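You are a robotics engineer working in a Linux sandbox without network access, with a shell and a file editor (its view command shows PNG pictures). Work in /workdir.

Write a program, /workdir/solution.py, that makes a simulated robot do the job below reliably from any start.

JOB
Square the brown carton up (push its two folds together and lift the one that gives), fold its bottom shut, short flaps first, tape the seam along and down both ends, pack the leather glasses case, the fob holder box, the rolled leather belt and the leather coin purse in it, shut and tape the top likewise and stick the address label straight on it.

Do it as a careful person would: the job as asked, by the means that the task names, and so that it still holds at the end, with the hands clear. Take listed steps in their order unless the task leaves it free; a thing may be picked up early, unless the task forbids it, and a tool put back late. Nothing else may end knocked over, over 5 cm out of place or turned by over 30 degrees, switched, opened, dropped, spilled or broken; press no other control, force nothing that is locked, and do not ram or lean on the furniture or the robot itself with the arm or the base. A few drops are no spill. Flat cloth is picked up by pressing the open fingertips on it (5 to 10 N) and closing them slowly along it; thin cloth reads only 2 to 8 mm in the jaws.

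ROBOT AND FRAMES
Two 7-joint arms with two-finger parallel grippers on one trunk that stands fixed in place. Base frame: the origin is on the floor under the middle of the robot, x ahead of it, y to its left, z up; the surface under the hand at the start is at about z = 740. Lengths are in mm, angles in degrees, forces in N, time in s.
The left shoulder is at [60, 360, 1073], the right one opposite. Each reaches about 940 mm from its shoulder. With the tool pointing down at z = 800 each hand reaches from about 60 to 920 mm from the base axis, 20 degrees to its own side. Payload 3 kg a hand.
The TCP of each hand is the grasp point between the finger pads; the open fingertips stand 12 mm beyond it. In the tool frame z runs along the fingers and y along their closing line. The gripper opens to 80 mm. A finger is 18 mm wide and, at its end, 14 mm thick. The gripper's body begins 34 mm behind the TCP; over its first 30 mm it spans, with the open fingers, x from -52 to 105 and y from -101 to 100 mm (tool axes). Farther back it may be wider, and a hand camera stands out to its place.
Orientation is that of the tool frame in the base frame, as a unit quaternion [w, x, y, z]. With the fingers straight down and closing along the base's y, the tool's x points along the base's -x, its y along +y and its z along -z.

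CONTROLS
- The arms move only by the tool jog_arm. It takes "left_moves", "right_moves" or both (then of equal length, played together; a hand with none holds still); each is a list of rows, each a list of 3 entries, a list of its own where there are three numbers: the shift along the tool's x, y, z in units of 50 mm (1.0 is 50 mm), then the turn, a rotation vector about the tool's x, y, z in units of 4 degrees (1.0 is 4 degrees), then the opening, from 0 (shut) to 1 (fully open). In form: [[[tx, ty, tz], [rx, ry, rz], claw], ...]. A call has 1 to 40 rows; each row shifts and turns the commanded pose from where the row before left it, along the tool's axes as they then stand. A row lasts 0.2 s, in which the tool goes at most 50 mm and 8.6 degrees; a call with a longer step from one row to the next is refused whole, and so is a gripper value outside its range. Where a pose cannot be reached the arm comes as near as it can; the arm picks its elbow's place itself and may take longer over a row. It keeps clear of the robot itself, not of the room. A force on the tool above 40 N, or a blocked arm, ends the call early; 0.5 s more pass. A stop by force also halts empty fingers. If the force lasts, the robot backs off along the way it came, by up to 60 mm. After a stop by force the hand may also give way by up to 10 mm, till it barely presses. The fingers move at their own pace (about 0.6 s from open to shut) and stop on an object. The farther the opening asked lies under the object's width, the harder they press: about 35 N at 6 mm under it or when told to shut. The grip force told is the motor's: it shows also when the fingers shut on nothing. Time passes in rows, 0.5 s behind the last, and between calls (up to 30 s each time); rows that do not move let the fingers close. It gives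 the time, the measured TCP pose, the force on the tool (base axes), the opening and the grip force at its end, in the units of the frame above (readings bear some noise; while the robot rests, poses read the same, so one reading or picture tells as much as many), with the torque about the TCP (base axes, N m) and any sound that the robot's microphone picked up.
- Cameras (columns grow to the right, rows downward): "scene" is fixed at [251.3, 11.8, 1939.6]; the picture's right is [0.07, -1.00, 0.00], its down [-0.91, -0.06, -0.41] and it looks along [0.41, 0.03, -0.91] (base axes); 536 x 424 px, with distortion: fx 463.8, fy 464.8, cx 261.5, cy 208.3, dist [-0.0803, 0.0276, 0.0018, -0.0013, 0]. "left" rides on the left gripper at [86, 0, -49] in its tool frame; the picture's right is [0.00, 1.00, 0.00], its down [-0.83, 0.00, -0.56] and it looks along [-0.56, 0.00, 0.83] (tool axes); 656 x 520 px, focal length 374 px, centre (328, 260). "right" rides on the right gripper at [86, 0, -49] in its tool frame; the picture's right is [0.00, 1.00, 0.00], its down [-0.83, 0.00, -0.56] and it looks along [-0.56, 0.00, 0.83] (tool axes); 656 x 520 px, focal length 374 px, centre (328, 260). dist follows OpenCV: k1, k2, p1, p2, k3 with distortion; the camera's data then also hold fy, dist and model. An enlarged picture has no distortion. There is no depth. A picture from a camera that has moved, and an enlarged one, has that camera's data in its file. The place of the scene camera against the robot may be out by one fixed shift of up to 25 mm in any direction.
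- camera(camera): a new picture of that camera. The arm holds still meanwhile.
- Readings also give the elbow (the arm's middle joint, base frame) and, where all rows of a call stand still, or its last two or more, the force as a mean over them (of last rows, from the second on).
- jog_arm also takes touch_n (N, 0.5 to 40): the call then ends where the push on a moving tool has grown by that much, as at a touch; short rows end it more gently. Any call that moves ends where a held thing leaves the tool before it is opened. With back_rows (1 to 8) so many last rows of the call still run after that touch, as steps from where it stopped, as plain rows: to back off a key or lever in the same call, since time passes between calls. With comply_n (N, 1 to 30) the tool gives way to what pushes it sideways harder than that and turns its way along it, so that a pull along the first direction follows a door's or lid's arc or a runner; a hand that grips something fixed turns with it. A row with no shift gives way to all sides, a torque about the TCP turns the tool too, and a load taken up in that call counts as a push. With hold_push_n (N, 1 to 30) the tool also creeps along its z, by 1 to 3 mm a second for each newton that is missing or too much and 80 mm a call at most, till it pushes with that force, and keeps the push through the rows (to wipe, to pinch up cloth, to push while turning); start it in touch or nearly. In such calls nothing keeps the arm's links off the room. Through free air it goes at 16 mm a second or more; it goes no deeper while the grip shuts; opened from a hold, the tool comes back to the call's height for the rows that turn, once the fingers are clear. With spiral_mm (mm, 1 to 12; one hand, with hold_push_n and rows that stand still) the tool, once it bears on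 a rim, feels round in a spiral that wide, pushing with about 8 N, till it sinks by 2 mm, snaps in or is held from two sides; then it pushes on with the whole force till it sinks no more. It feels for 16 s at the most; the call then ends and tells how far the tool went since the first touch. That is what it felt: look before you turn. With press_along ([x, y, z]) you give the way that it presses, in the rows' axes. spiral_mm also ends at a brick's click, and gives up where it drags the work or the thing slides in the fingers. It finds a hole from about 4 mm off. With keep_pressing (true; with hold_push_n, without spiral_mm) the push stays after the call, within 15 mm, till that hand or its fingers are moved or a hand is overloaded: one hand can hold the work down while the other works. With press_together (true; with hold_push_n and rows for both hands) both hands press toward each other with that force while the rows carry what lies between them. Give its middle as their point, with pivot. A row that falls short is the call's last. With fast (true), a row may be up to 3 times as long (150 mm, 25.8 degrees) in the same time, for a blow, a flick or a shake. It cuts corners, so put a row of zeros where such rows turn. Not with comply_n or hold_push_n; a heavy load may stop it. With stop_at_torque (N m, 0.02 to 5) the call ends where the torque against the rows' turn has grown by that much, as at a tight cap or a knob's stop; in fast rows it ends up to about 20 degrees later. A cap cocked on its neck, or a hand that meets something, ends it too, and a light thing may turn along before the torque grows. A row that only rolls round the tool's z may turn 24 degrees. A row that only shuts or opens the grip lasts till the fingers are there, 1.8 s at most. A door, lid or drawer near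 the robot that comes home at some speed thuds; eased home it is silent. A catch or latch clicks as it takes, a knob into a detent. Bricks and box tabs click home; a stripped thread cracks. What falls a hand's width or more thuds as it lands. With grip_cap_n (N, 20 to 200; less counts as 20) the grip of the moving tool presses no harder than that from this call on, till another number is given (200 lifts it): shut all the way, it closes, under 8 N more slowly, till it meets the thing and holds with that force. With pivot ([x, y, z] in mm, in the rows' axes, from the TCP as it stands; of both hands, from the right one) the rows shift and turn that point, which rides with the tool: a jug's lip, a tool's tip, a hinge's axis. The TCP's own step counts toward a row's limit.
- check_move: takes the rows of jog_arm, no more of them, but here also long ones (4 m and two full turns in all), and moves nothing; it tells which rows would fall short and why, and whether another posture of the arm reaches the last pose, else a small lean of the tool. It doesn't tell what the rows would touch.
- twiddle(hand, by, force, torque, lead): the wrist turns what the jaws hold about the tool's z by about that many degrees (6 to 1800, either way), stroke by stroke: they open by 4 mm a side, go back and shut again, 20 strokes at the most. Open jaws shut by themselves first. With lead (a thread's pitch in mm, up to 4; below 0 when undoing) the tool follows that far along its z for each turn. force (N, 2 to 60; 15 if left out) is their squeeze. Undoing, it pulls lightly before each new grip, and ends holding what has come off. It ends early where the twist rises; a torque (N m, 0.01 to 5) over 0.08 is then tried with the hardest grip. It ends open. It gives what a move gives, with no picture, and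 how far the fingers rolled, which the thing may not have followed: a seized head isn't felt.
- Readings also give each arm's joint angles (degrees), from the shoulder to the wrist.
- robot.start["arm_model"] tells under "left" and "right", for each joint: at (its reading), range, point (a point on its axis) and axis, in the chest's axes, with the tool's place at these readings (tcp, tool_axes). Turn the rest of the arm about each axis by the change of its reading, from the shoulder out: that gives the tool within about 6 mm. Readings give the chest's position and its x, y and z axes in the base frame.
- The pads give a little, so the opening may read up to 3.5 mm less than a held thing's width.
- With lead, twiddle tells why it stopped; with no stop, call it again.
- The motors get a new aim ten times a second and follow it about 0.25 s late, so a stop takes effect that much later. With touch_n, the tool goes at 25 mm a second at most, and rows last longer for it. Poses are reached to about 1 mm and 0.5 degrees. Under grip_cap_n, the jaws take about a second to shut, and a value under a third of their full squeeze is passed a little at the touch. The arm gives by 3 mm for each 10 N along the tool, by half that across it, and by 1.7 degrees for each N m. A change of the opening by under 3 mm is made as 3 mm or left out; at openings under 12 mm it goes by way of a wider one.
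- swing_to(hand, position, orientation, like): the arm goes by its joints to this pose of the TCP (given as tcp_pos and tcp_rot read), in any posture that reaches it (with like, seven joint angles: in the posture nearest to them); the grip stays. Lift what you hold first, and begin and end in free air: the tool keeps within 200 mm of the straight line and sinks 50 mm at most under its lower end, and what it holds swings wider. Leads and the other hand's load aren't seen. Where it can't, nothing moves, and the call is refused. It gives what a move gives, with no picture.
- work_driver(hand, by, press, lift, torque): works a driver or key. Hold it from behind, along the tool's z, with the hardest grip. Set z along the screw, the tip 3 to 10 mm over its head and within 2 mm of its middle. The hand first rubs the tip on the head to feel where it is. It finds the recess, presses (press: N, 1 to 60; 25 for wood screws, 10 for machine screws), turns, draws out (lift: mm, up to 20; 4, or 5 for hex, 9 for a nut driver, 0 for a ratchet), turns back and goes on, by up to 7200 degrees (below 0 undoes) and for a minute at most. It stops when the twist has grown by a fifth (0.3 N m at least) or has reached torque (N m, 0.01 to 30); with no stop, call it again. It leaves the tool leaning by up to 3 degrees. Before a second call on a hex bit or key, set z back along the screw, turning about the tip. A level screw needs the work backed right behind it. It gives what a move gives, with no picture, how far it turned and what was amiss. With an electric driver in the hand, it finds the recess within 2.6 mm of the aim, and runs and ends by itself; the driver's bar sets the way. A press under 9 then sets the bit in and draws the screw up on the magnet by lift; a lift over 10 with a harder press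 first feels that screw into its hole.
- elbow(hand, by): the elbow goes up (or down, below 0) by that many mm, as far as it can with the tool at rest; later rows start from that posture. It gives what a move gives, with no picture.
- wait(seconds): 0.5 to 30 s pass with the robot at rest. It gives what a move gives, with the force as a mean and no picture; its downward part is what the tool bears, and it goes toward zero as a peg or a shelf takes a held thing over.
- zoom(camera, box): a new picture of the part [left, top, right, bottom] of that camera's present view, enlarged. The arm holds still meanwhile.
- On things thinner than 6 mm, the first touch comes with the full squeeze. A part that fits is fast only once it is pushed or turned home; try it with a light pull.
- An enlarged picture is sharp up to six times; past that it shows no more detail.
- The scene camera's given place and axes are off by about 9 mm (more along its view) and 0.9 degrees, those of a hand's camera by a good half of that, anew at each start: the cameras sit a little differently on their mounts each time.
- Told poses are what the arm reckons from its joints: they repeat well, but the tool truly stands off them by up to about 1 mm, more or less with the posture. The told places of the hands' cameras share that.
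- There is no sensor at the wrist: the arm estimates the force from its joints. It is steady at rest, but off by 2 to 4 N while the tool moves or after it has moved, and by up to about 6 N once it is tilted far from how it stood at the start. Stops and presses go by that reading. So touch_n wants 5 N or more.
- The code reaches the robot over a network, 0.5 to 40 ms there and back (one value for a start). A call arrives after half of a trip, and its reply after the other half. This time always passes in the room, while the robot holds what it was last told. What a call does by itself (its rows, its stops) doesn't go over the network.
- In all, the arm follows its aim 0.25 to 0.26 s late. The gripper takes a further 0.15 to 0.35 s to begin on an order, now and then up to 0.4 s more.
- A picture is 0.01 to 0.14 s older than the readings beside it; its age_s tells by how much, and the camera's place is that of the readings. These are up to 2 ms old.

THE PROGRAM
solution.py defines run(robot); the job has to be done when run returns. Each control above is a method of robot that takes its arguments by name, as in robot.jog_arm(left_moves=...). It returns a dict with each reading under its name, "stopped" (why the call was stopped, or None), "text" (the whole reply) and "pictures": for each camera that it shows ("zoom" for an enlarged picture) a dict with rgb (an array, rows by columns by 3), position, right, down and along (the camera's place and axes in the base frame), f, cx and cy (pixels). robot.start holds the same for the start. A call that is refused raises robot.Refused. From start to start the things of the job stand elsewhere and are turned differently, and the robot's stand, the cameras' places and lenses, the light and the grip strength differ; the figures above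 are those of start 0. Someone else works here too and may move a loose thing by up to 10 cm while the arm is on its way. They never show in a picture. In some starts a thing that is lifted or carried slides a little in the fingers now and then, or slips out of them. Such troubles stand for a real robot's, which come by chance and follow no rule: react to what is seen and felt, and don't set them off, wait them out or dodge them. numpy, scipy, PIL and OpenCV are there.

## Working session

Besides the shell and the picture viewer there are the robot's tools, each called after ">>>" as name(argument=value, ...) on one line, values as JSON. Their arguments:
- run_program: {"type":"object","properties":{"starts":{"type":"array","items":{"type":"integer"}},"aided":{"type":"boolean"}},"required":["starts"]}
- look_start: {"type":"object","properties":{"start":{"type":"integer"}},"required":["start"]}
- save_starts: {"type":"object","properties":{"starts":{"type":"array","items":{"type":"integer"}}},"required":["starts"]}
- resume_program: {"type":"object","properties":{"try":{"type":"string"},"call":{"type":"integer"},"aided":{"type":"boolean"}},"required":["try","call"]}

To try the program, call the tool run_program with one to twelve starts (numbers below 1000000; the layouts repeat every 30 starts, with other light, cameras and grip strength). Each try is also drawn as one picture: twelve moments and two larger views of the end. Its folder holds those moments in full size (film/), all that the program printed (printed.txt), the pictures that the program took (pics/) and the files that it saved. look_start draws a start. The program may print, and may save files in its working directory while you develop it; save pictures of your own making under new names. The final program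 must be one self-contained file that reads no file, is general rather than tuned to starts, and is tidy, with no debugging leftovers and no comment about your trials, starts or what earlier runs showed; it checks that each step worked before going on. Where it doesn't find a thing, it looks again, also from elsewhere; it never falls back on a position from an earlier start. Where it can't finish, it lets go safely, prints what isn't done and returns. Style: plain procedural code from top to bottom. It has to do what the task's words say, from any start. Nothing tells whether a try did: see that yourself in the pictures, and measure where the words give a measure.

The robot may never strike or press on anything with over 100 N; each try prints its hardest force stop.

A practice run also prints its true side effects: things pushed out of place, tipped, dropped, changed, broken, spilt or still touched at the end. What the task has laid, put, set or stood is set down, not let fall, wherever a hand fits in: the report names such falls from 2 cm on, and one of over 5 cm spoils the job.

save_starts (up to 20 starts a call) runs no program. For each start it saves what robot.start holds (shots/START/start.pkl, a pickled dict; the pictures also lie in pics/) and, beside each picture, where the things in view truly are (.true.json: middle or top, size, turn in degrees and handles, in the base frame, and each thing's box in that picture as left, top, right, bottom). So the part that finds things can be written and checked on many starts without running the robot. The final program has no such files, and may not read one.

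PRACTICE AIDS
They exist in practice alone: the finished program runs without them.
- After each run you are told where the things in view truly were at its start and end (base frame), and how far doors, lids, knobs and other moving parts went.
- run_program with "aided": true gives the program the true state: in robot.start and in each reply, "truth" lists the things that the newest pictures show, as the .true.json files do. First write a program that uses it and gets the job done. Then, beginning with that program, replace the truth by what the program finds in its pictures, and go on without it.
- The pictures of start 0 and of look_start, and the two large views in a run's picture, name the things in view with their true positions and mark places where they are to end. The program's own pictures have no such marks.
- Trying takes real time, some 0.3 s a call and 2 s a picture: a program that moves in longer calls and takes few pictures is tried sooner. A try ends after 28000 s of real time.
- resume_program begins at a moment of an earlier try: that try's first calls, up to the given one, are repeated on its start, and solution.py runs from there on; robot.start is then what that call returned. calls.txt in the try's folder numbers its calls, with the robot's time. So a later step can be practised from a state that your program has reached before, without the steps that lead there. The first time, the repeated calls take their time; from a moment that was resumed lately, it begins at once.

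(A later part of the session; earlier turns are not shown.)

```bash
cd /workdir; cat src/5_erect.py src/6a_flaps.py
```

```text
# ---------------------------------------------------------------- looking at the carton

WORKPLACE = vec(648, -35, 0)        # where the carton stands, seam along x, while it is shut and taped


def carton_views(target, yaw):
    """Both hands look at the carton from their own sides."""
    withdraw()
    for hand, side in SIDE.items():
        swing(hand, look_pose(target, -side * yaw, 420), [20, 10, 0, 100, 0, 70, 20 - yaw])
    hidden = placed([block(296, 206, TABLE, TABLE + 40)], *BOARD.at)
    hidden += placed([drum(58, TABLE, TABLE + 60, *HUB[:2]), block(310, 60, TABLE, TABLE + 55, 0, -30)], *GUN.at)
    return [(picture, evidence(picture, 'brown', hidden)) for picture in map(take, SIDE)]


def find_lying():
    """Place, yaw and opening angle of the carton where it lies; None if it is not seen lying."""
    for target, yaw in (vec(680, 0, 790), 65), (vec(700, 0, 830), 35):
        views = carton_views(target, yaw)
        fits = []
        for guess in 2, 32:
            rough = search(views, lambda *at: lying(*at, guess), TABLE + WIDE * sin(guess) * 0.6 + 8,
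                           range(-60, 61, 10), (540, 900, -100, 260))
            values = refine(views, lying, (*rough, guess), (8, 8, 4, 3))
            fits.append((agreement(views, lying(*values)), values))
        quality, values = max(fits, key=lambda fit: fit[0])
        if quality > 1.1:
            return values
    return None


def find_standing(*guess):
    """Take up how the standing carton and its upper flaps are, starting from a guess or from how they were."""
    def model(*values):
        return standing(CARTON.level, *values)

    guess = guess or CARTON.at
    for yaw in 65, 35:
        views = carton_views(vec(*guess[:2], CARTON.level), yaw)
        for ways in [(0, 0)], [(x, y) for x in (-70, 0, 70) for y in (-70, 0, 70)]:
            fits = [refine(views, model, (guess[0] + x, guess[1] + y, *guess[2:]), (20, 20, 10, 8, 0, 0, 0, 0))
                    for x, y in ways]
            values = max(fits, key=lambda fit: agreement(views, model(*fit)))
            for flap in np.eye(8)[[4, 6, 5, 7]]:
                folds = values @ flap, -60, -30, 0, 30, 60, 90
                values = min((values + flap * (fold - folds[0]) for fold in folds),
                             key=lambda other: round(mismatch(views, model(*other)) / 150))
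            values = refine(views, model, values, (4, 4, 2, 2, 8, 8, 8, 8))
            values[2], values[4:] = wrap(values[2], 180), np.minimum(values[4:], 90)
            if agreement(views, model(*values)) > 1.2:
                CARTON.at = values
                return
    raise Failed('the standing carton was not found')


def long_flaps():
    return CARTON.at[[4, 6]]


def carton_axes(at=None):
    """The point under the carton's middle, and the directions along its seam and to the left of it."""
    x, y, yaw = (CARTON.at if at is None else at)[:3]
    return vec(x, y, 0), heading(yaw), heading(yaw + 90)


# ---------------------------------------------------------------- squaring the carton up

def slide_flat(at, goal):
    """Press a fingertip of each hand on the flat carton and take it to a goal (x, y, yaw)."""
    def fingers(part, height):
        x, y, yaw = at + (goal - at) * part
        return {hand: (*by_tip(vec(x, y, TABLE + height + thick) + across * heading(yaw + 90),
                               down(-SIDE[hand] * 90)), 0)
                for hand, across, thick in ((LEFT, 82, 8), (RIGHT, -105, 12))}

    move(**fingers(0, 60))
    move(**fingers(0, 7), step=12)
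    move(**fingers(0, -5), step=2, rest=1)
    move(**in_step(fingers(part, -5) for part in np.linspace(0.2, 1, 5)), step=12)
    move(**fingers(1, 60), step=20)


def push_folds(x, y, yaw, height):
    """Push the flat carton's folds together and lift the right one, met at a height, so that the tube opens."""
    ahead, left = heading(yaw), heading(yaw + 90)

    def fingers(angle, slide, press, lift=0):
        fixed = vec(x, y, TABLE + lift) - 12 * ahead + (LONG / 2 - slide) * left
        giving = fixed - (LONG + WIDE * cos(angle)) * left + (height + WIDE * (sin(angle) - sin(2))) * Z
        lean = np.interp(angle, [55, 78], [8, 18])
        return {LEFT: (*by_tip(fixed - press * left + (1.5 + 18 * sin(lean)) * Z,
                               turn(ahead, -lean) @ down(yaw - 90), x=-9), 0),
                RIGHT: (*by_tip(giving + press * left, turn(ahead, 8) @ down(yaw + 90), x=-9), 0)}

    def arc(*angles):
        return in_step(fingers(angle, np.interp(angle, [10, 60], [0, 125]), np.interp(angle, [8, 12, 30], [8, 4, 1]))
                       for angle in angles)

    def squeeze():
        return (lag(LEFT) - lag(RIGHT)) @ left

    move(**fingers(2, 0, -10, 40))
    move(**fingers(2, 0, -10, 14), step=10)
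    move(**in_step([fingers(2, 0, -10), fingers(2, 0, -4)]), step=2)
    move(**arc(2), step=1)
    move(**arc(3, 5, 8), step=3)
    if squeeze() > 6:
        move(**arc(12, 17, 22, 26, 31), step=6, sweep=2)
        if squeeze() < 9:
            move(**arc(*np.linspace(36, 78, 10)), step=6, sweep=2)
            move(**in_step(fingers(angle, np.interp(angle, [36, 60], [45, 125]), 0) for angle in range(72, 35, -6)),
                 step=8)
        else:
            move(**arc(26, 17, 8, 3), step=6)
    move(shifted(LEFT, 12 * left), shifted(RIGHT, -35 * left), step=6)


def stand_up(x, y, yaw, angle):
    """Pinch the upper bottom flap of the opened carton and tip the carton onto its far end."""
    height = WIDE * sin(angle) + 1.5 * CARD
    hinge = vec(x, y, TABLE + height) - LONG_HINGE * heading(yaw) - WIDE / 2 * cos(angle) * heading(yaw + 90)
    goal = vec(WORKPLACE[0] + height / 2, 0, 0)

    def holding(tilt, part, lift, back=0):
        course = yaw * (1 - part)
        along = heading(course) * cos(tilt) - Z * sin(tilt)
        place = (hinge + (goal - hinge) * part) * vec(1, 1, 0)
        place[2] = TABLE + (2 * LONG_HINGE + FLAP) * sin(tilt) + height * cos(tilt) + lift
        return place - along * (FLAP - 15 + back), tool(along, np.cross(heading(course + 90), along))

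    bend = 10
    bend_lift = hinge[2] - holding(bend, 0, 0)[0][2] + (FLAP - 15) * sin(bend)
    ready(LEFT)
    swing(RIGHT, holding(bend, 0, bend_lift + 130, 70), [54, 27, -6, 137, -126, 63, 78])
    go(RIGHT, (*holding(bend, 0, bend_lift - 5, 50), 0.55))
    go(RIGHT, holding(bend, 0, bend_lift - 3), step=12)
    grip(RIGHT, 0)
    if not pinches_card(RIGHT):
        raise Failed('the flap was missed')
    go(RIGHT, [holding(tilt, part, lift) for tilt, part, lift in
               ((12, 0, 8), (25, 0.1, 12), (40, 0.3, 12), (55, 0.5, 12), (70, 0.75, 12), (90, 1, 14))], step=15, sweep=4)
    go(RIGHT, holding(90, 1, -2), step=5, rest=2)
    grip(RIGHT, 0.4)
    go(RIGHT, shifted(RIGHT, 60 * Z), step=15)


def erect_carton():
    """Bring the flat carton between the board and the tape gun, open it where it lies and stand it bottom up."""
    goal = vec(612, min(shape_at(BOARD, *BOARD.at)[0][:, 1].min() - 36, 200) - LONG / 2, 0)
    heights = cycle((8.4, 7.3, 9.5))
    for _ in range(8):
        values = find_lying()
        if values is None or values[3] > 16:
            break
        if (abs(values[:3] - goal) > (10, 6, 3)).any():
            slide_flat(values[:3], goal)
        else:
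            push_folds(*values[:3], next(heights))
    else:
        raise Failed('the carton did not open')
    if values is not None:
        stand_up(*values)
    find_standing(WORKPLACE[0], 0, -90, 34, 0, 0, 0, 0)


def squeeze_standing():
    """Push the standing carton's two folds together, far beyond square, and hold them till the creases take."""
    x, y, yaw, angle = CARTON.at[:4]
    course = wrap(yaw + angle / 2 + 90, 180) - 90       # along the folds' bisector, to the right

    def fingers(now, part, gap, lift=0):
        middle = vec(x, y, 0) + (vec(WORKPLACE[0], 0, 0) - vec(x, y, 0)) * part + (BOTTOM_UP + 16 + lift) * Z
        way = course + (-90 - course) * part
        diagonal = LONG * heading(way - now / 2) + WIDE * heading(way + now / 2)
        moment = {}
        for hand, side in SIDE.items():
            along = side * heading(way) * cos(10) - Z * sin(10)
            point = middle - side * (diagonal / 2 + (2 + gap) * heading(way))
            moment[hand] = (*by_tip(point, tool(along, np.cross(along, Z)), x=9), 0)
        return moment

    for hand in SIDE:
        ready(hand)
        swing(hand, fingers(angle, 0, 60, 170)[hand], [5, 42, -5, 104, 88, 82, 33])
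    move(**fingers(angle, 0, 25))
    move(**fingers(angle, 0, 0), step=8)
    move(**in_step(fingers(now, min(1, (now - angle) / 30), 0) for now in np.linspace(angle, 135, 16)[1:]), step=4)
    command('wait', seconds=30)
    move(**in_step(fingers(now, 1, 0) for now in np.linspace(135, 80, 9)), step=6)
    move(**fingers(80, 1, 40), step=15)
    find_standing(WORKPLACE[0], 0, -138, 96, 0, 0, 0, 0)


def align():
    """Pinch both long flaps and set the open carton at the workplace, square and with its seam along x."""
    start = CARTON.at[:4]
    goal = vec(*WORKPLACE, 91.5 if CARTON.level == BOTTOM_UP else start[3])

    def pinch(part, height, claw):
        x, y, yaw, angle = start + (goal - start) * part
        offset = heading(yaw + angle) * WIDE / 2 + heading(yaw + 90) * CARD / 2 + heading(yaw) * 55
        return {hand: (vec(x, y, CARTON.level + LONG_HINGE + FLAP - 18 + height) + side * offset, down(yaw), claw)
                for hand, side in SIDE.items()}

    withdraw()
    move(**pinch(0, 70, 0.5))
    move(**pinch(0, 0, 0.5), step=15)
    move(**pinch(0, 0, 0), rest=3)
    if not all(map(pinches_card, SIDE)):
        raise Failed('a flap was missed')
    move(**in_step([pinch(part, 3, 0) for part in np.linspace(0, 1, 9)] + [pinch(1, -1, 0)]), step=10, sweep=4, rest=1)
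    move(**pinch(1, -1, 0.5), rest=2)
    move(**pinch(1, 70, 0.5), step=20)
    find_standing(*goal, *CARTON.at[4:])


def at_workplace():
    return (abs(CARTON.at[:3] - WORKPLACE) < (12, 15, 5)).all()


def set_square():
    """Align the open carton till it stands square at the workplace; a taped bottom keeps it square."""
    for _ in range(4):
        if at_workplace() and (CARTON.level == UPRIGHT or abs(CARTON.at[3] - 90.5) < 2.5):
            return
        align()
    raise Failed('the carton did not stay square')


def square_carton():
    """Crease the standing tube so that it springs back to square."""
    for _ in range(3):
        if CARTON.at[3] < 95:
            squeeze_standing()
    set_square()


# ---------------------------------------------------------------- moving the shut carton

SQUEEZE = -7                # the fingertips' gap to the walls when they hold the carton


def clamping(at, height, gap, roll, lean=14):
    """Poses of both hands with their open fingertips at the carton's long walls."""
    middle, seam, left = carton_axes(at)
    moment = {}
    for hand, side in SIDE.items():
        rotation = turn(seam, side * lean) @ turn(left, roll) @ tool(-side * left, side * seam)
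        point = middle + height * Z + side * (WIDE / 2 + CARD + gap + 9 * sin(lean)) * left
        moment[hand] = (*by_tip(point, rotation), 1)
    return moment


def shift_carton(goal):
    """Take the carton between both hands to a goal (x, y, yaw); the hands stay beside it."""
    start, height, roll = CARTON.at[:3], CARTON.level + 29, 180 * (CARTON.level == UPRIGHT)
    ready(LEFT)
    ready(RIGHT)
    swing(LEFT, clamping(start, 960, 60, roll)[LEFT], [-3, 55, 15, 80, 52, 75, roll - 130])
    swing(RIGHT, clamping(start, 960, 60, roll)[RIGHT], [1, 36, 19, 115, 105, 43, roll - 150])
    move(**clamping(start, height, 15, roll))
    move(**in_step(clamping(at, height + lift, gap, roll) for at, lift, gap in
                   ((start, 0, SQUEEZE), (start, 8, SQUEEZE), (goal, 8, SQUEEZE), (goal, 0, SQUEEZE), (goal, 0, 6))),
         step=6, sweep=2)


def turn_over():
    """Roll the carton upright between both hands, and spread its long top flaps."""
    if CARTON.level == BOTTOM_UP:
        start, low = vec(WORKPLACE[0], -3, 0), BOTTOM_UP - 20
        shift_carton(start)
        move(**clamping(start, low, 6, 0), step=15)
        move(**clamping(start, low, SQUEEZE, 0), step=4, rest=1)
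        if (lag(LEFT) - lag(RIGHT))[1] < 4:
            raise Failed('the carton was not between the hands')
        move(**in_step([clamping(start, low + 40, SQUEEZE, 0), clamping(start, 925, SQUEEZE, 0, 0)]), step=15, sweep=4)
        move(**in_step(clamping(start, 925, SQUEEZE, roll, 0) for roll in (60, 120, 180)), sweep=6)
        CARTON.level, CARTON.at = UPRIGHT, vec(*WORKPLACE, 90, 0, 0, 0, 0)
        move(**in_step([clamping(WORKPLACE, 880, SQUEEZE, 180, 0), clamping(WORKPLACE, UPRIGHT + 50, SQUEEZE, 180)]),
             step=12, sweep=4)
        move(**clamping(WORKPLACE, UPRIGHT + 19, SQUEEZE, 180), step=5, rest=1)
        move(**clamping(WORKPLACE, UPRIGHT + 19, 12, 180), step=6)
        move(**clamping(WORKPLACE, 980, 40, 180))
        find_standing()
    if long_flaps().max() > -45:
        set_square()
        spread_flaps(-122)
    if long_flaps().max() > -45:
        raise Failed('the top flaps did not stay spread')


# ---------------------------------------------------------------- folding the flaps
# At a flap, a fingertip's place is (inward, up) from the flap's hinge.

def at_long_flaps(inward, up, lean):
    """Poses of both hands' shut fingertips, each at the long flap on its side."""
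    middle, seam, left = carton_axes()
    moment = {}
    for hand, side in SIDE.items():
        point = middle + side * (WIDE / 2 - inward) * left - 20 * seam + (CARTON.level + LONG_HINGE + up) * Z
        moment[hand] = (*by_tip(point, tool(-Z * cos(lean) - side * left * sin(lean), side * seam)), 0)
    return moment


def spread_flaps(most):
    """Bend both long flaps outward to an angle."""
    def tips(fold):
        radius = np.interp(-fold, [0, 90, 125], [55, 48, 42])
        return at_long_flaps(radius * sin(fold) + 9 * cos(fold), radius * cos(fold) - 4 * sin(fold), 20)

    inside = 22 + FLAP * sin(np.clip(long_flaps().max(), 0, 12))
    withdraw()
    move(**at_long_flaps(inside, 110, 20))
    move(**at_long_flaps(inside, 55, 20), step=12)
    move(**in_step(map(tips, np.linspace(0, most, 6))), step=6)
    move(**in_step([tips(most / 2), at_long_flaps(-15, 130, 20)]), step=15)
    CARTON.at[[4, 6]] = most / 2
    find_standing()


def raise_flaps(most):
    """Bend both spread flaps inward to an angle."""
    def tips(fold):
        return at_long_flaps(54 * sin(fold) - 11 * cos(fold), 54 * cos(fold) + 8 * sin(fold), 30)

    withdraw()
    move(**in_step([at_long_flaps(-92, 100, 30), at_long_flaps(-90, 12, 30)]), step=25)
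    move(**in_step(map(tips, np.linspace(-70, most, 6))), step=6)
    move(**in_step([tips(-20), at_long_flaps(-55, 60, 30), at_long_flaps(-55, 130, 30)]), step=12)
    CARTON.at[[4, 6]] = -8
    find_standing()


def stand_flaps():
    """Make both long flaps rest about upright, where the short ones pass between them."""
    most = 19
    for _ in range(6):
        if long_flaps().max() > (8 if CARTON.level == BOTTOM_UP else 0):
            spread_flaps(-55)
            most -= 6
        elif long_flaps().min() < -15:
            raise_flaps(most)
            most += max(0, -1.3 * (7 + long_flaps().max()))
        else:
            return
    raise Failed('the long flaps did not stay upright')


def on_short_flaps(along, up, aside=27):
    """Pose of the left hand with an open finger over each short flap."""
    middle, seam, left = carton_axes()
    point = middle + aside * left + along * seam + (CARTON.level + SHORT_HINGE + up) * Z
    return (*by_tip(point, turn(seam, -14) @ tool(-Z, seam)), 1)


def fold_short_flaps():
    """Each hand bends one short flap beyond level with one finger; then the left hand takes over both."""
    middle, seam, left = carton_axes()
    depth = {LEFT: 10, RIGHT: 1} if CARTON.level == UPRIGHT else {LEFT: 14, RIGHT: 14}     # contents are in the way

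    def fingers(inward, up, lean=0, sink=0, aside=0):
        moment = {}
        for hand, end, roll in (LEFT, -1, -15), (RIGHT, 1, 20):
            point = middle + end * (LONG / 2 - inward) * seam + aside * left
            point[2] = CARTON.level + SHORT_HINGE + up + 9 * sin(abs(roll)) - sink * depth[hand]
            rotation = turn(seam, roll) @ turn(left, -lean * (end > 0)) @ tool(-Z, -end * seam)
            moment[hand] = (*by_tip(point, rotation, y=47), 1)
        return moment

    withdraw()
    move(**fingers(-28, 105, 15))
    move(**fingers(-28, 42, 15), step=25)
    move(**in_step([fingers(-9, 42, 12), fingers(10, 36, 8), fingers(24, 20, 3), fingers(30, 1), fingers(31, -2, sink=1)]),
         step=6, rest=1)
    move(fingers(30, -3)[LEFT], [fingers(22, 32)[RIGHT], fingers(22, 32, aside=-30)[RIGHT]], step=10)
    go(RIGHT, fingers(28, -4, aside=-30)[RIGHT], step=5)
    go(LEFT, fingers(24, 30)[LEFT], step=10)
    go(LEFT, [fingers(15, 75, aside=15)[LEFT], on_short_flaps(-16, 75), on_short_flaps(-16, 48)], step=25)
    go(LEFT, [on_short_flaps(-8, 32), on_short_flaps(-2, 14), on_short_flaps(0, -2 - depth[RIGHT] * 0.7)], step=5, rest=1)
    go(RIGHT, [fingers(22, 30, aside=-30)[RIGHT], fingers(0, 105, 10, aside=-30)[RIGHT]], step=20)


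def on_long_flap(hand, fold, press=3):
    """Pose of a hand that bears on the edge of its long flap, so that the push also holds the carton to the table."""
    middle, seam, left = carton_axes()
    side = SIDE[hand]
    point = middle + side * (WIDE / 2 + CARD / 2 * cos(fold) - FLAP * sin(fold)) * left + (18 - 24 * side) * seam
    point[2] = CARTON.level + LONG_HINGE + FLAP * cos(fold) + np.interp(fold, [0, 60, 90], [0, CARD, CARD + 5])
    rotation = tool(-Z * cos(28) - side * left * sin(28), side * seam)
    return (*by_tip(point + press * rotation[:, 2], rotation, x=-2), 0)


def start_long_flap(hand, fold):
    """Come down on a flap's edge, rather outside than inside it, and fold it half way."""
    folds = np.linspace(fold - 3, 41, 6)
    go(hand, [on_long_flap(hand, folds[0], -50), on_long_flap(hand, folds[0], -12)], step=25)
    go(hand, [on_long_flap(hand, now) for now in folds], step=4)


def crease_long_flap(hand):
    """Press a half-shut flap down, and keep it so till its crease takes."""
    go(hand, [on_long_flap(hand, fold) for fold in (50, 60, 70, 80, 90)] + [on_long_flap(hand, 90, 8)], step=4)
    if lag(hand)[2] > 11:
        raise Failed('a long flap did not go down')
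    command('wait', seconds=30)


def leave_long_flap(hand):
    go(hand, [on_long_flap(hand, fold, -4) for fold in (75, 60, 45, 30)] + [on_long_flap(hand, 15, -45)], step=10)


def shut_end():
    """Fold the short flaps, then the right and the left long one; a hand holds each till the next lies over it."""
    if long_flaps()[0] < 20:
        if CARTON.level == UPRIGHT:
            find_standing()
        stand_flaps()
        set_square()
        fold_short_flaps()
        start_long_flap(RIGHT, long_flaps()[0])
        go(LEFT, [on_short_flaps(0, 18, 30), on_short_flaps(0, 45, 46), on_short_flaps(0, 100, 54)], step=20)
    else:
        start_long_flap(RIGHT, long_flaps()[0])
    go(LEFT, on_long_flap(LEFT, min(0, long_flaps()[1]), -60), step=20)
    crease_long_flap(RIGHT)
    start_long_flap(LEFT, min(41, long_flaps()[1]))
    leave_long_flap(RIGHT)
    crease_long_flap(LEFT)
    leave_long_flap(LEFT)
    find_standing(*CARTON.at[:4], 45, 88, 45, 88)
    if long_flaps().min() < 25:
        raise Failed('the long flaps did not stay folded')
```

```bash
cd /workdir; cat src/hook.py; cat dev/x7.py dev/x4.py dev/mk.sh; cat dev/gun.sh
```

```text
# ================================================================ development hooks (never in the final build)
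import pickle, os, time, sys
from PIL import Image
np.set_printoptions(precision=1, suppress=True, linewidth=170)
D = SimpleNamespace(n=0, truth={}, fresh={}, seen=[], log=None, verbose=False, t0=0)
def log(*a):
    print(*a, file=D.log); D.log.flush()
def note(r):
    if r.get('truth') is not None and r.get('pictures'):
        D.seen = []
        for t in r['truth']:
            n = t['name'].replace('brown carton ', ''); D.truth[n] = D.fresh[n] = t; D.seen.append(n)
_command, _move, _take, _swing = command, move, take, swing
def command(name, **kw):
    D.n += 1
    try: r = _command(name, **kw)
    except Failed as e:
        log('  !', D.n, caller(), str(e)[:200]); raise
    note(r)
    odd = [l[:170] for l in r['text'].split('\n') if 'heard' in l or 'reach' in l or 'stopped' in l]
    odd = [l.replace('the force on the tool changed by as much as was asked', 'touch') for l in odd if l.replace('rip', '').strip('heard: ,') or D.verbose]
    if r.get('right_elbow') is not None and r['right_elbow'][1] < -455: log('  ! elbow', D.n, r['right_elbow'])
    if odd and name != 'check_move': log('  !', D.n, odd)
    return r
def caller():
    f = sys._getframe(2)
    while f.f_code.co_name in ('go', 'hears', 'grip', 'move', 'ready', 'close_on', 'back_off', 'take', 'swing', 'split') or f.f_code.co_name.startswith('<'): f = f.f_back
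    return '%s:%d' % (f.f_code.co_name, f.f_lineno)
def margin(h):
    q = np.array(bot.reading[h + '_joint angles']); lo = np.array([-164, -99, -164, 6, -164, -33, -209]); hi = np.array([164, 99, 164, 174, 164, 179, 119])
    return np.minimum(q - lo, hi - q).min()
def hands(left, right): return {h: p if isinstance(p, list) else [p] for h, p in ((LEFT, left), (RIGHT, right)) if p is not None}
def move(left=None, right=None, **pace):
    who = caller(); paths = hands(left, right)
    try: done = _move(left, right, **pace)
    except Failed:
        log('  FAIL', who, *[np.round(bot.reading[h + '_joint angles']).astype(int) for h in paths], *[pose(h)[0] for h in paths], 'F', *[force(h) for h in paths]); raise
    for h in paths:
        e = pose(h)[0] - bot.aim[h][0]; m = margin(h)
        if D.verbose or np.linalg.norm(e) > 2.5 or m < 4 or not done:
            log('%d %s %s (%.0f %.0f %.0f) e(%.0f %.0f %.0f) F(%.0f %.0f %.0f) o%.0f' % (D.n, who, h[0], *pose(h)[0], *e, *force(h), opening(h)), np.round(bot.reading[h + '_joint angles']).astype(int) if m < 8 else '')
    return done
def take(camera):
    p = _take(camera)
    pickle.dump(dict(pic=vars(p), who=caller(), truth={n: D.truth[n] for n in D.seen}, fix=bot.fix, reading={k: v for k, v in bot.reading.items() if k not in ('pictures', 'truth', 'arm_model')}), open('p_%03d.pkl' % D.n, 'wb'))
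    return p
def joints(): log('  q', *[np.round(bot.reading[h + '_joint angles']).astype(int) for h in SIDE])
def state(tag=''):
    o = []
    for n in D.seen:
        t = D.truth[n]
        if 'now' in t and abs(t['now']) > 1.5 and (n not in ('left wall', 'right wall') or 'back wall' not in D.seen): o.append('%s=%d' % (''.join(w[0] for w in n.split()), t['now']))
        elif n == 'brown carton': o.append('@%d,%d,%d y%s t%s' % (*t['centre'], t.get('yaw'), t.get('tilt')))
    log('  ##', D.n, tag, ' '.join(sorted(o)))
def peek(name, c=(680, 0, 800), rad=260):
    if not hasattr(D, 'scene'): D.scene = (bot.robot.start.get('pictures') or {}).get('scene') or command('camera', camera='scene')['pictures']['scene']
    q = D.scene; d = vec(*c) - q['position']; u = vec(q['cx'], q['cy']) + q['f'] * vec(d @ q['right'], d @ q['down']) / (d @ q['along']); k = min(211, rad * q['f'] / np.linalg.norm(d)) * vec(1.26, 1)
    u = np.clip(u, k, vec(536, 424) - k); r = command('zoom', camera='scene', box=[int(e) for e in (*(u - k), *(u + k))])
    Image.fromarray(np.uint8(next(iter(r['pictures'].values()))['rgb'])).save('s_%s.png' % name); state(name)
def snap(h, name): Image.fromarray(take(h).rgb).save('s_%s.png' % name)
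def keep():
    for f in 'state.pkl', 'state_%03d.pkl' % D.n: pickle.dump(dict(fix=bot.fix, green=bot.green, at={t.name: t.at for t in THINGS}, home=GUN.home, carton=vars(CARTON)), open(f, 'wb'))
def restore(run, n=None):
    import glob
    d = pickle.load(open(glob.glob('/workdir/runs/' + (run if isinstance(run, str) else '%03d_*' % run))[0] + ('/state_%03d.pkl' % n if n else '/state.pkl'), 'rb')); bot.fix, bot.green = d['fix'], d['green']
    for t in THINGS: t.at = d['at'][t.name]
    GUN.home = d.get('home'); vars(CARTON).update(d.get('carton', {}))
THINGS = BOARD, GUN, LABEL, CASE, FOB_BOX, BELT, PURSE
TN = {'order board': 'order board', 'tape gun': 'red tape gun', 'address label': 'address label', 'glasses case': 'leather glasses case', 'fob holder box': 'fob holder box', 'belt': 'rolled leather belt', 'coin purse': 'leather coin purse'}
_locate, _find_lying, _find_standing, _agreement = locate, find_lying, find_standing, agreement
def agreement(*a):
    D.q = _agreement(*a); D.qs.append(D.q); return D.q
D.qs = []
def locate(item, *a, **k):
    at, q = _locate(item, *a, **k); t = D.truth.get(TN[item.name])
    log('  see', D.n, item.name, at, 'q%.1f' % q, *(['err', vec(*(at[:2] - t['centre'][:2]), wrap(at[2] - t['yaw'] - (90 if item in (BOARD, LABEL) else 0), item.period) * (item is not BELT))] if t else []))
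    return at, q
def find_lying():
    D.qs = []; v = _find_lying(); t = D.truth.get('brown carton'); keep()
    log('  see', D.n, 'lying', v, 'q%.1f' % max(D.qs))
    return v
def find_standing(*a):
    D.fresh = {}; _find_standing(*a); v = CARTON.at; t = D.fresh; keep(); o = []
    for a, b in (('brown carton', 'back wall'), ('left wall', 'right wall')):
        if a in t and b in t: o = ['err', v[:2] - (vec(*t[a]['centre']) + t[b]['centre'])[:2] / 2]
    if 'brown carton' in t: o += ['yaw %.1f' % wrap(v[2] - t['brown carton']['yaw'], 180)]
    if 'back wall' in t: o += ['ang %.0f' % (180 - t['back wall']['now'])]
    log('  see', D.n, 'standing', np.round(v).astype(int), 'q%.1f' % D.q, *o, *['%s=%d' % (''.join(w[0] for w in n.split()[:2]), t[n]['now']) for n in sorted(t) if 'flap' in n and abs(t[n]['now']) > 2])
_print = print
def print(*a, **k):
    _print(*a, **k)
    if not k and D.log:
        log('RETRY' if a[0].startswith('While') else 'END', D.n, a[0][:150])
        if a[0].startswith('While') and D.truth: peek('retry%d' % D.n, rad=400)
_held_hub, _taped, _persist, _run = held_hub, taped, persist, run
def held_hub():
    h = _held_hub()
    if sys._getframe(1).f_code.co_name == 'gun_slid': log('  slip', D.n, (h != D.hub).sum())
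    D.hub = h; return h
def taped(depth):
    def prof(frame, event, arg):
        if event == 'return' and frame.f_code is _taped.__code__: D.found = frame.f_locals.get('found', [0])
    sys.setprofile(prof)
    try: ok = _taped(depth)
    finally: sys.setprofile(None)
    log('  taped', D.n, ok, np.round(100 * vec(*D.found)).astype(int))
    import glob
    middle, seam, left = carton_axes(); tag = 'T' if CARTON.level == UPRIGHT else 'B'
    for f, e, name in zip(sorted(glob.glob('p_*.pkl'))[-2:], (1, -1), ('far', 'near')):
        rectify(SimpleNamespace(**pickle.load(open(f, 'rb'))['pic']), middle + (CARTON.level + LID) * Z + e * 103.5 * seam, e * left, -Z, name + tag, k=2)
    return ok
def persist(name, *a):
    ok = _persist(name, *a); keep(); log('STAGE', D.n, name, ok); return ok
def dev_begin(robot):
    D.log = open('log.txt', 'w'); D.t0 = time.time()
    bot.robot, bot.reading = robot, robot.start; note(robot.start)
    for h in SIDE:
        bot.aim[h] = pose(h); bot.claw[h] = 0 if robot.start[h + '_gripper_force'] > 5 else min(1, opening(h) / 80); bot.held[h] = None
    bot.fix = {c: np.zeros(6) for c in SIDE}
def steps(first, last=99):
    for st in STEPS[first:last]:
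        if not persist(*st): return False
    return True
def run(robot):
    dev_begin(robot)
    try: main()
    except Failed as e:
        log('FAILED', e); peek('fail', rad=400)
    log('real s %.0f robot s %.0f calls %d' % (time.time() - D.t0, bot.reading['t'], D.n))
_move1 = move
def stepwise(on=True):
    """split every move into one call per waypoint, with a log line and truth for each"""
    global move
    def split(left=None, right=None, **pace):
        paths = hands(left, right)
        for k in range(max(map(len, paths.values()))):
            if not _move1(**{h: p[min(k, len(p) - 1)] for h, p in paths.items()}, **pace): return False
            if on == 2: command('camera', camera='scene'); state()
        return True
    move = split if on else _move1; D.verbose = bool(on)
def dry(fn, *a, **k):
    """run a step without moving: collect its waypoints and give them to check_move"""
    global move, take, swing
    saved = move, take, swing, dict(bot.aim), dict(bot.claw); seq = {h: [] for h in SIDE}; who = []
    def rec(left=None, right=None, **pace):
        paths = hands(left, right); n = max(map(len, paths.values()))
        for i in sorted({*range(0, n, max(1, n // 3)), n - 1}):
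            for h in SIDE:
                if h in paths: bot.aim[h] = paths[h][min(i, len(paths[h]) - 1)][:2]
                seq[h].append(bot.aim[h])
            who.append(caller())
    move = rec; take = lambda h: None; swing = lambda h, g, j: rec(**{h: g})
    try: fn(*a, **k)
    finally: move, take, swing, bot.aim, bot.claw = saved
    rows, _ = plan_rows({h: s[:40] for h, s in seq.items()}, 1e4, 1e4)
    r = command('check_move', **{h + '_moves': rows[h] for h in SIDE})
    return r['text'], who
from scipy.optimize import nnls
def gjk(a, b):
    if np.linalg.norm(a.mean(0) - b.mean(0)) > 330: return 200.
    d = (a[:, None] - b[None]).reshape(-1, 3); w, _ = nnls(np.vstack([d.T, 3e3 * np.ones(len(d))]), vec(0, 0, 0, 3e3), maxiter=2000)
    return np.linalg.norm(w @ d / w.sum())
def fine_hand(p, R, claw):
    o = {'slab': np.vstack([block(38, 200, -36, -34), block(52, 204, -85, -60), block(62, 120, -104, -100)]), 'box': block(24, 30, -82, -46, -41), 'cam': block(30, 26, -81, -47, 90), 'arm': block(60, 26, -100, -80, 55), 'wrist': drum(46, -260, -104)[::1]}
    for s in 1, -1: o['f%d' % s] = np.vstack([block(18, 14, 10, 12, 0, s * (claw * 40 + 7)), block(21, 26, -34, -20, 0, s * (claw * 40 + 13))])
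    return {k: v @ R.T + p for k, v in o.items()}
def clearance(L, R_):
    a, b = fine_hand(*L), fine_hand(*R_)
    if getattr(D, 'gun', 0):
        for k, v in dict(roll=drum(56, -29, 29, *HUB[:2]), handle=HANDLE, head=block(120, 50, -29, 29, 95, -40)).items(): b[k] = (v - GUN_GRIP[0]) @ GUN_GRIP[1] @ R_[1].T + R_[0]
    return min((gjk(u, v), i, j) for i, u in a.items() for j, v in b.items())
def offline(fn, *a, **k):
    """run a step on paper: least hand-to-hand clearance of each move"""
    global move, take, swing
    saved = move, take, swing, dict(bot.aim), dict(bot.claw)
    def rec(left=None, right=None, **pace):
        paths = hands(left, right); best = (999,)
        for i in range(max(map(len, paths.values()))):
            old = dict(bot.aim)
            for h in paths:
                g = paths[h][min(i, len(paths[h]) - 1)]; bot.aim[h] = g[:2]; bot.claw[h] = g[2] if len(g) > 2 else bot.claw[h]
            for f in (.25, .5, .75, 1):
                st = [(old[h][0] + f * (bot.aim[h][0] - old[h][0]), old[h][1] @ turn(turn_between(old[h][1], bot.aim[h][1]), f), bot.claw[h]) for h in SIDE]
                best = min(best, (*clearance(*st), i + f))
        if best[0] < 40: print('%s gap %.0f L.%s R.%s at %.2f' % (caller(), *best))
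        return True
    move = rec; take = lambda h: None; swing = lambda h, g, j: rec(**{h: g})
    try: fn(*a, **k)
    finally: move, take, swing, bot.aim, bot.claw = saved
def rectify(p, origin, u, v, name, size=(160, 130), k=3):
    g = origin + np.stack(np.meshgrid(np.arange(-size[0] / 2, size[0] / 2, 1 / k), np.arange(-15, size[1] - 15, 1 / k)), -1) @ np.array([u, v])
    im = cv2.remap(p.rgb, np.float32(project(p, g)), None, cv2.INTER_CUBIC)
    for d in range(0, size[1] - 15, 10): cv2.line(im, (0, (d + 15) * k), (30 if d % 50 else 70, (d + 15) * k), (0, 255, 255), 1)
    Image.fromarray(im).save('s_%s.png' % name)
# gun slips on the way: tmp/arg = run call specs...; spec = waypoint.fraction at which the fingers go slack (n = none, w = at far wall)
_find_gun = find_gun
def find_gun():
    lie = None; D.qs = []
    try: lie = _find_gun(); return lie
    finally:
        t = D.truth.get('red tape gun', {}); D.k = getattr(D, 'k', 0) + 1
        log('G', D.n, [i for i, l in enumerate((GUN_FLAT, GUN_ON_BACK, *GUN_ON_EDGE)) if l is lie], GUN.at, vec(*D.qs[-5:]), 'true', t.get('centre'), t.get('yaw'), t.get('tilt'))
        if D.show: Image.fromarray(pickle.load(open(sorted(__import__('glob').glob('p_*.pkl'))[-1], 'rb'))['pic']['rgb']).save('s_g%02d.png' % D.k)
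TRIES = 2
def main():
    a = open('/workdir/tmp/arg').read().split(); restore(a[0], int(a[1])); D.show = False
    go(RIGHT, shifted(RIGHT, 20 * Z)); ready(RIGHT); go(RIGHT, look_pose(vec(770, -420, LABEL_TOP), 0, 300), rest=1); see(LABEL, [take(RIGHT)], FEEDER_PLACES)
    for f in a[2:]:
        reach_gun()
        if f == 'n':
            lay_tape(pick_gun()); put_gun_back(); find_standing(*CARTON.at[:4], 90, 90, 90, 90); taped(52); continue
        pick_gun(); D.show = True; middle, seam, left = carton_axes()
        path = [bot.aim[RIGHT], *raising(), with_roller(middle + 131.5 * seam + (CARTON.level + 4) * Z, CARTON.at[2] - 90)]; path += path[-1:]
        k, f = int(float(f)), float(f) % 1
        (p, R), (q, S) = path[k:k + 2]
        go(RIGHT, path[1:k + 1] + [(p + f * (q - p), R @ turn(turn_between(R, S), f))], step=20, sweep=6); joints()
        bot.heard = ''; command('jog_arm', right_moves=[[[0.01, 0, 0], [0, 0, 0], 0.32]] * 2 + [[[-0.01, 0, 0], [0, 0, 0], 0]] * 2 + [[[0, 0, 0], [0, 0, 0], 0]] * 3); D.k += 1; snap(RIGHT, 'g%02d' % D.k); t = D.truth['red tape gun']
        log('G ---- slack', k + f, opening(RIGHT), t['centre'], t['yaw'], t['tilt'], bot.heard)
        persist('recover', lambda: (clear_hands(), find_standing())); D.show = False
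        t = D.truth['red tape gun']; log('G end', t['centre'], t['yaw'], t['tilt'], 'home', GUN.home)
    peek('gz', rad=400)
def main():
    _run(bot.robot); peek('4end',rad=150)
#!/bin/bash
# dev build: src parts + hook + experiment -> solution.py
cd /workdir; cat src/[0-9]*.py src/hook.py "$@" > solution.py; python3 -m py_compile solution.py
rm -f /workdir/tmp/m.png; python3 /workdir/dev/show.py -t 70 -g '^G|FAIL|RETRY|real|elbow|  q |taped|lower_gun|_gun_|lay_tape|nudge|reach' -c 6 -s 0.38 'g*' | cut -c1-130; date
```

```bash
cd /workdir; ls runs | tail -5; grep -n -B6 -A6 'elbow' runs/128_start19/log.txt | cut -c1-170 | head -70
```

```text
124_start55
125_start19
126_start19
127_start19
128_start19
81-  ! 187 ['heard: thud']
82-G ---- slack 4.0 22.4 [823.0, -44.0, 892.0] -176.0 90 heard: thud
83-  ! 197 ["stopped in row 7 (right hand): touch; the commanded pose now lies on the row's line, as far along as the tool got"]
84-197 lower_gun:1252 r (818 -195 1046) e(0 0 0) F(-2 0 -2) o22 
85-201 put_gun_back:1271 r (587 -269 764) e(0 -1 4) F(-0 -2 10) o22 
86-202 put_gun_back:1272 r (587 -269 763) e(0 -1 4) F(-0 -2 2) o48 
87:  ! elbow 204 [70.0, -502.9, 1367.0]
88:  ! elbow 205 [70.0, -502.9, 1367.0]
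89-  see 208 standing [647 -36  -4  88  56  90  52  90] q1.7 err [-0.  -0.8] yaw 0.2 ang 87 bb=52 fb=52 lb=88 rb=88
90-STAGE 208 recover True
91-G end [823.0, -44.0, 892.0] -176.0 90 home [ 738.8 -250.3    0. ]
92-  see 213 tape gun [ 738.1 -251.1    0.2] q1.8 err [ 0.1 -0.1  0.2]
93-G 213 [0] [ 738.1 -251.1    0.2] [1.8] true [738.0, -251.0, 769.0] 0.0 0
94-  see 215 tape gun [ 737.1 -251.8    0.4] q1.8 err [-0.9 -0.8  0.4]
```

```bash
cd /workdir; sed -n 195,212p runs/128_start19/calls.txt | cut -c1-260
```

```text
195 445.8 s camera
196 447.2 s jog_arm
197 447.2 s camera
198 448.9 s jog_arm
199 448.9 s camera
200 452.5 s jog_arm
201 452.5 s camera
202 454.9 s jog_arm
203 455.0 s camera
204 456.0 s jog_arm
205 458.3 s jog_arm
206 459.8 s jog_arm
207 459.8 s camera
208 462.1 s jog_arm
209 464.4 s jog_arm
210 466.0 s jog_arm
211 468.9 s jog_arm
212 470.6 s jog_arm
```

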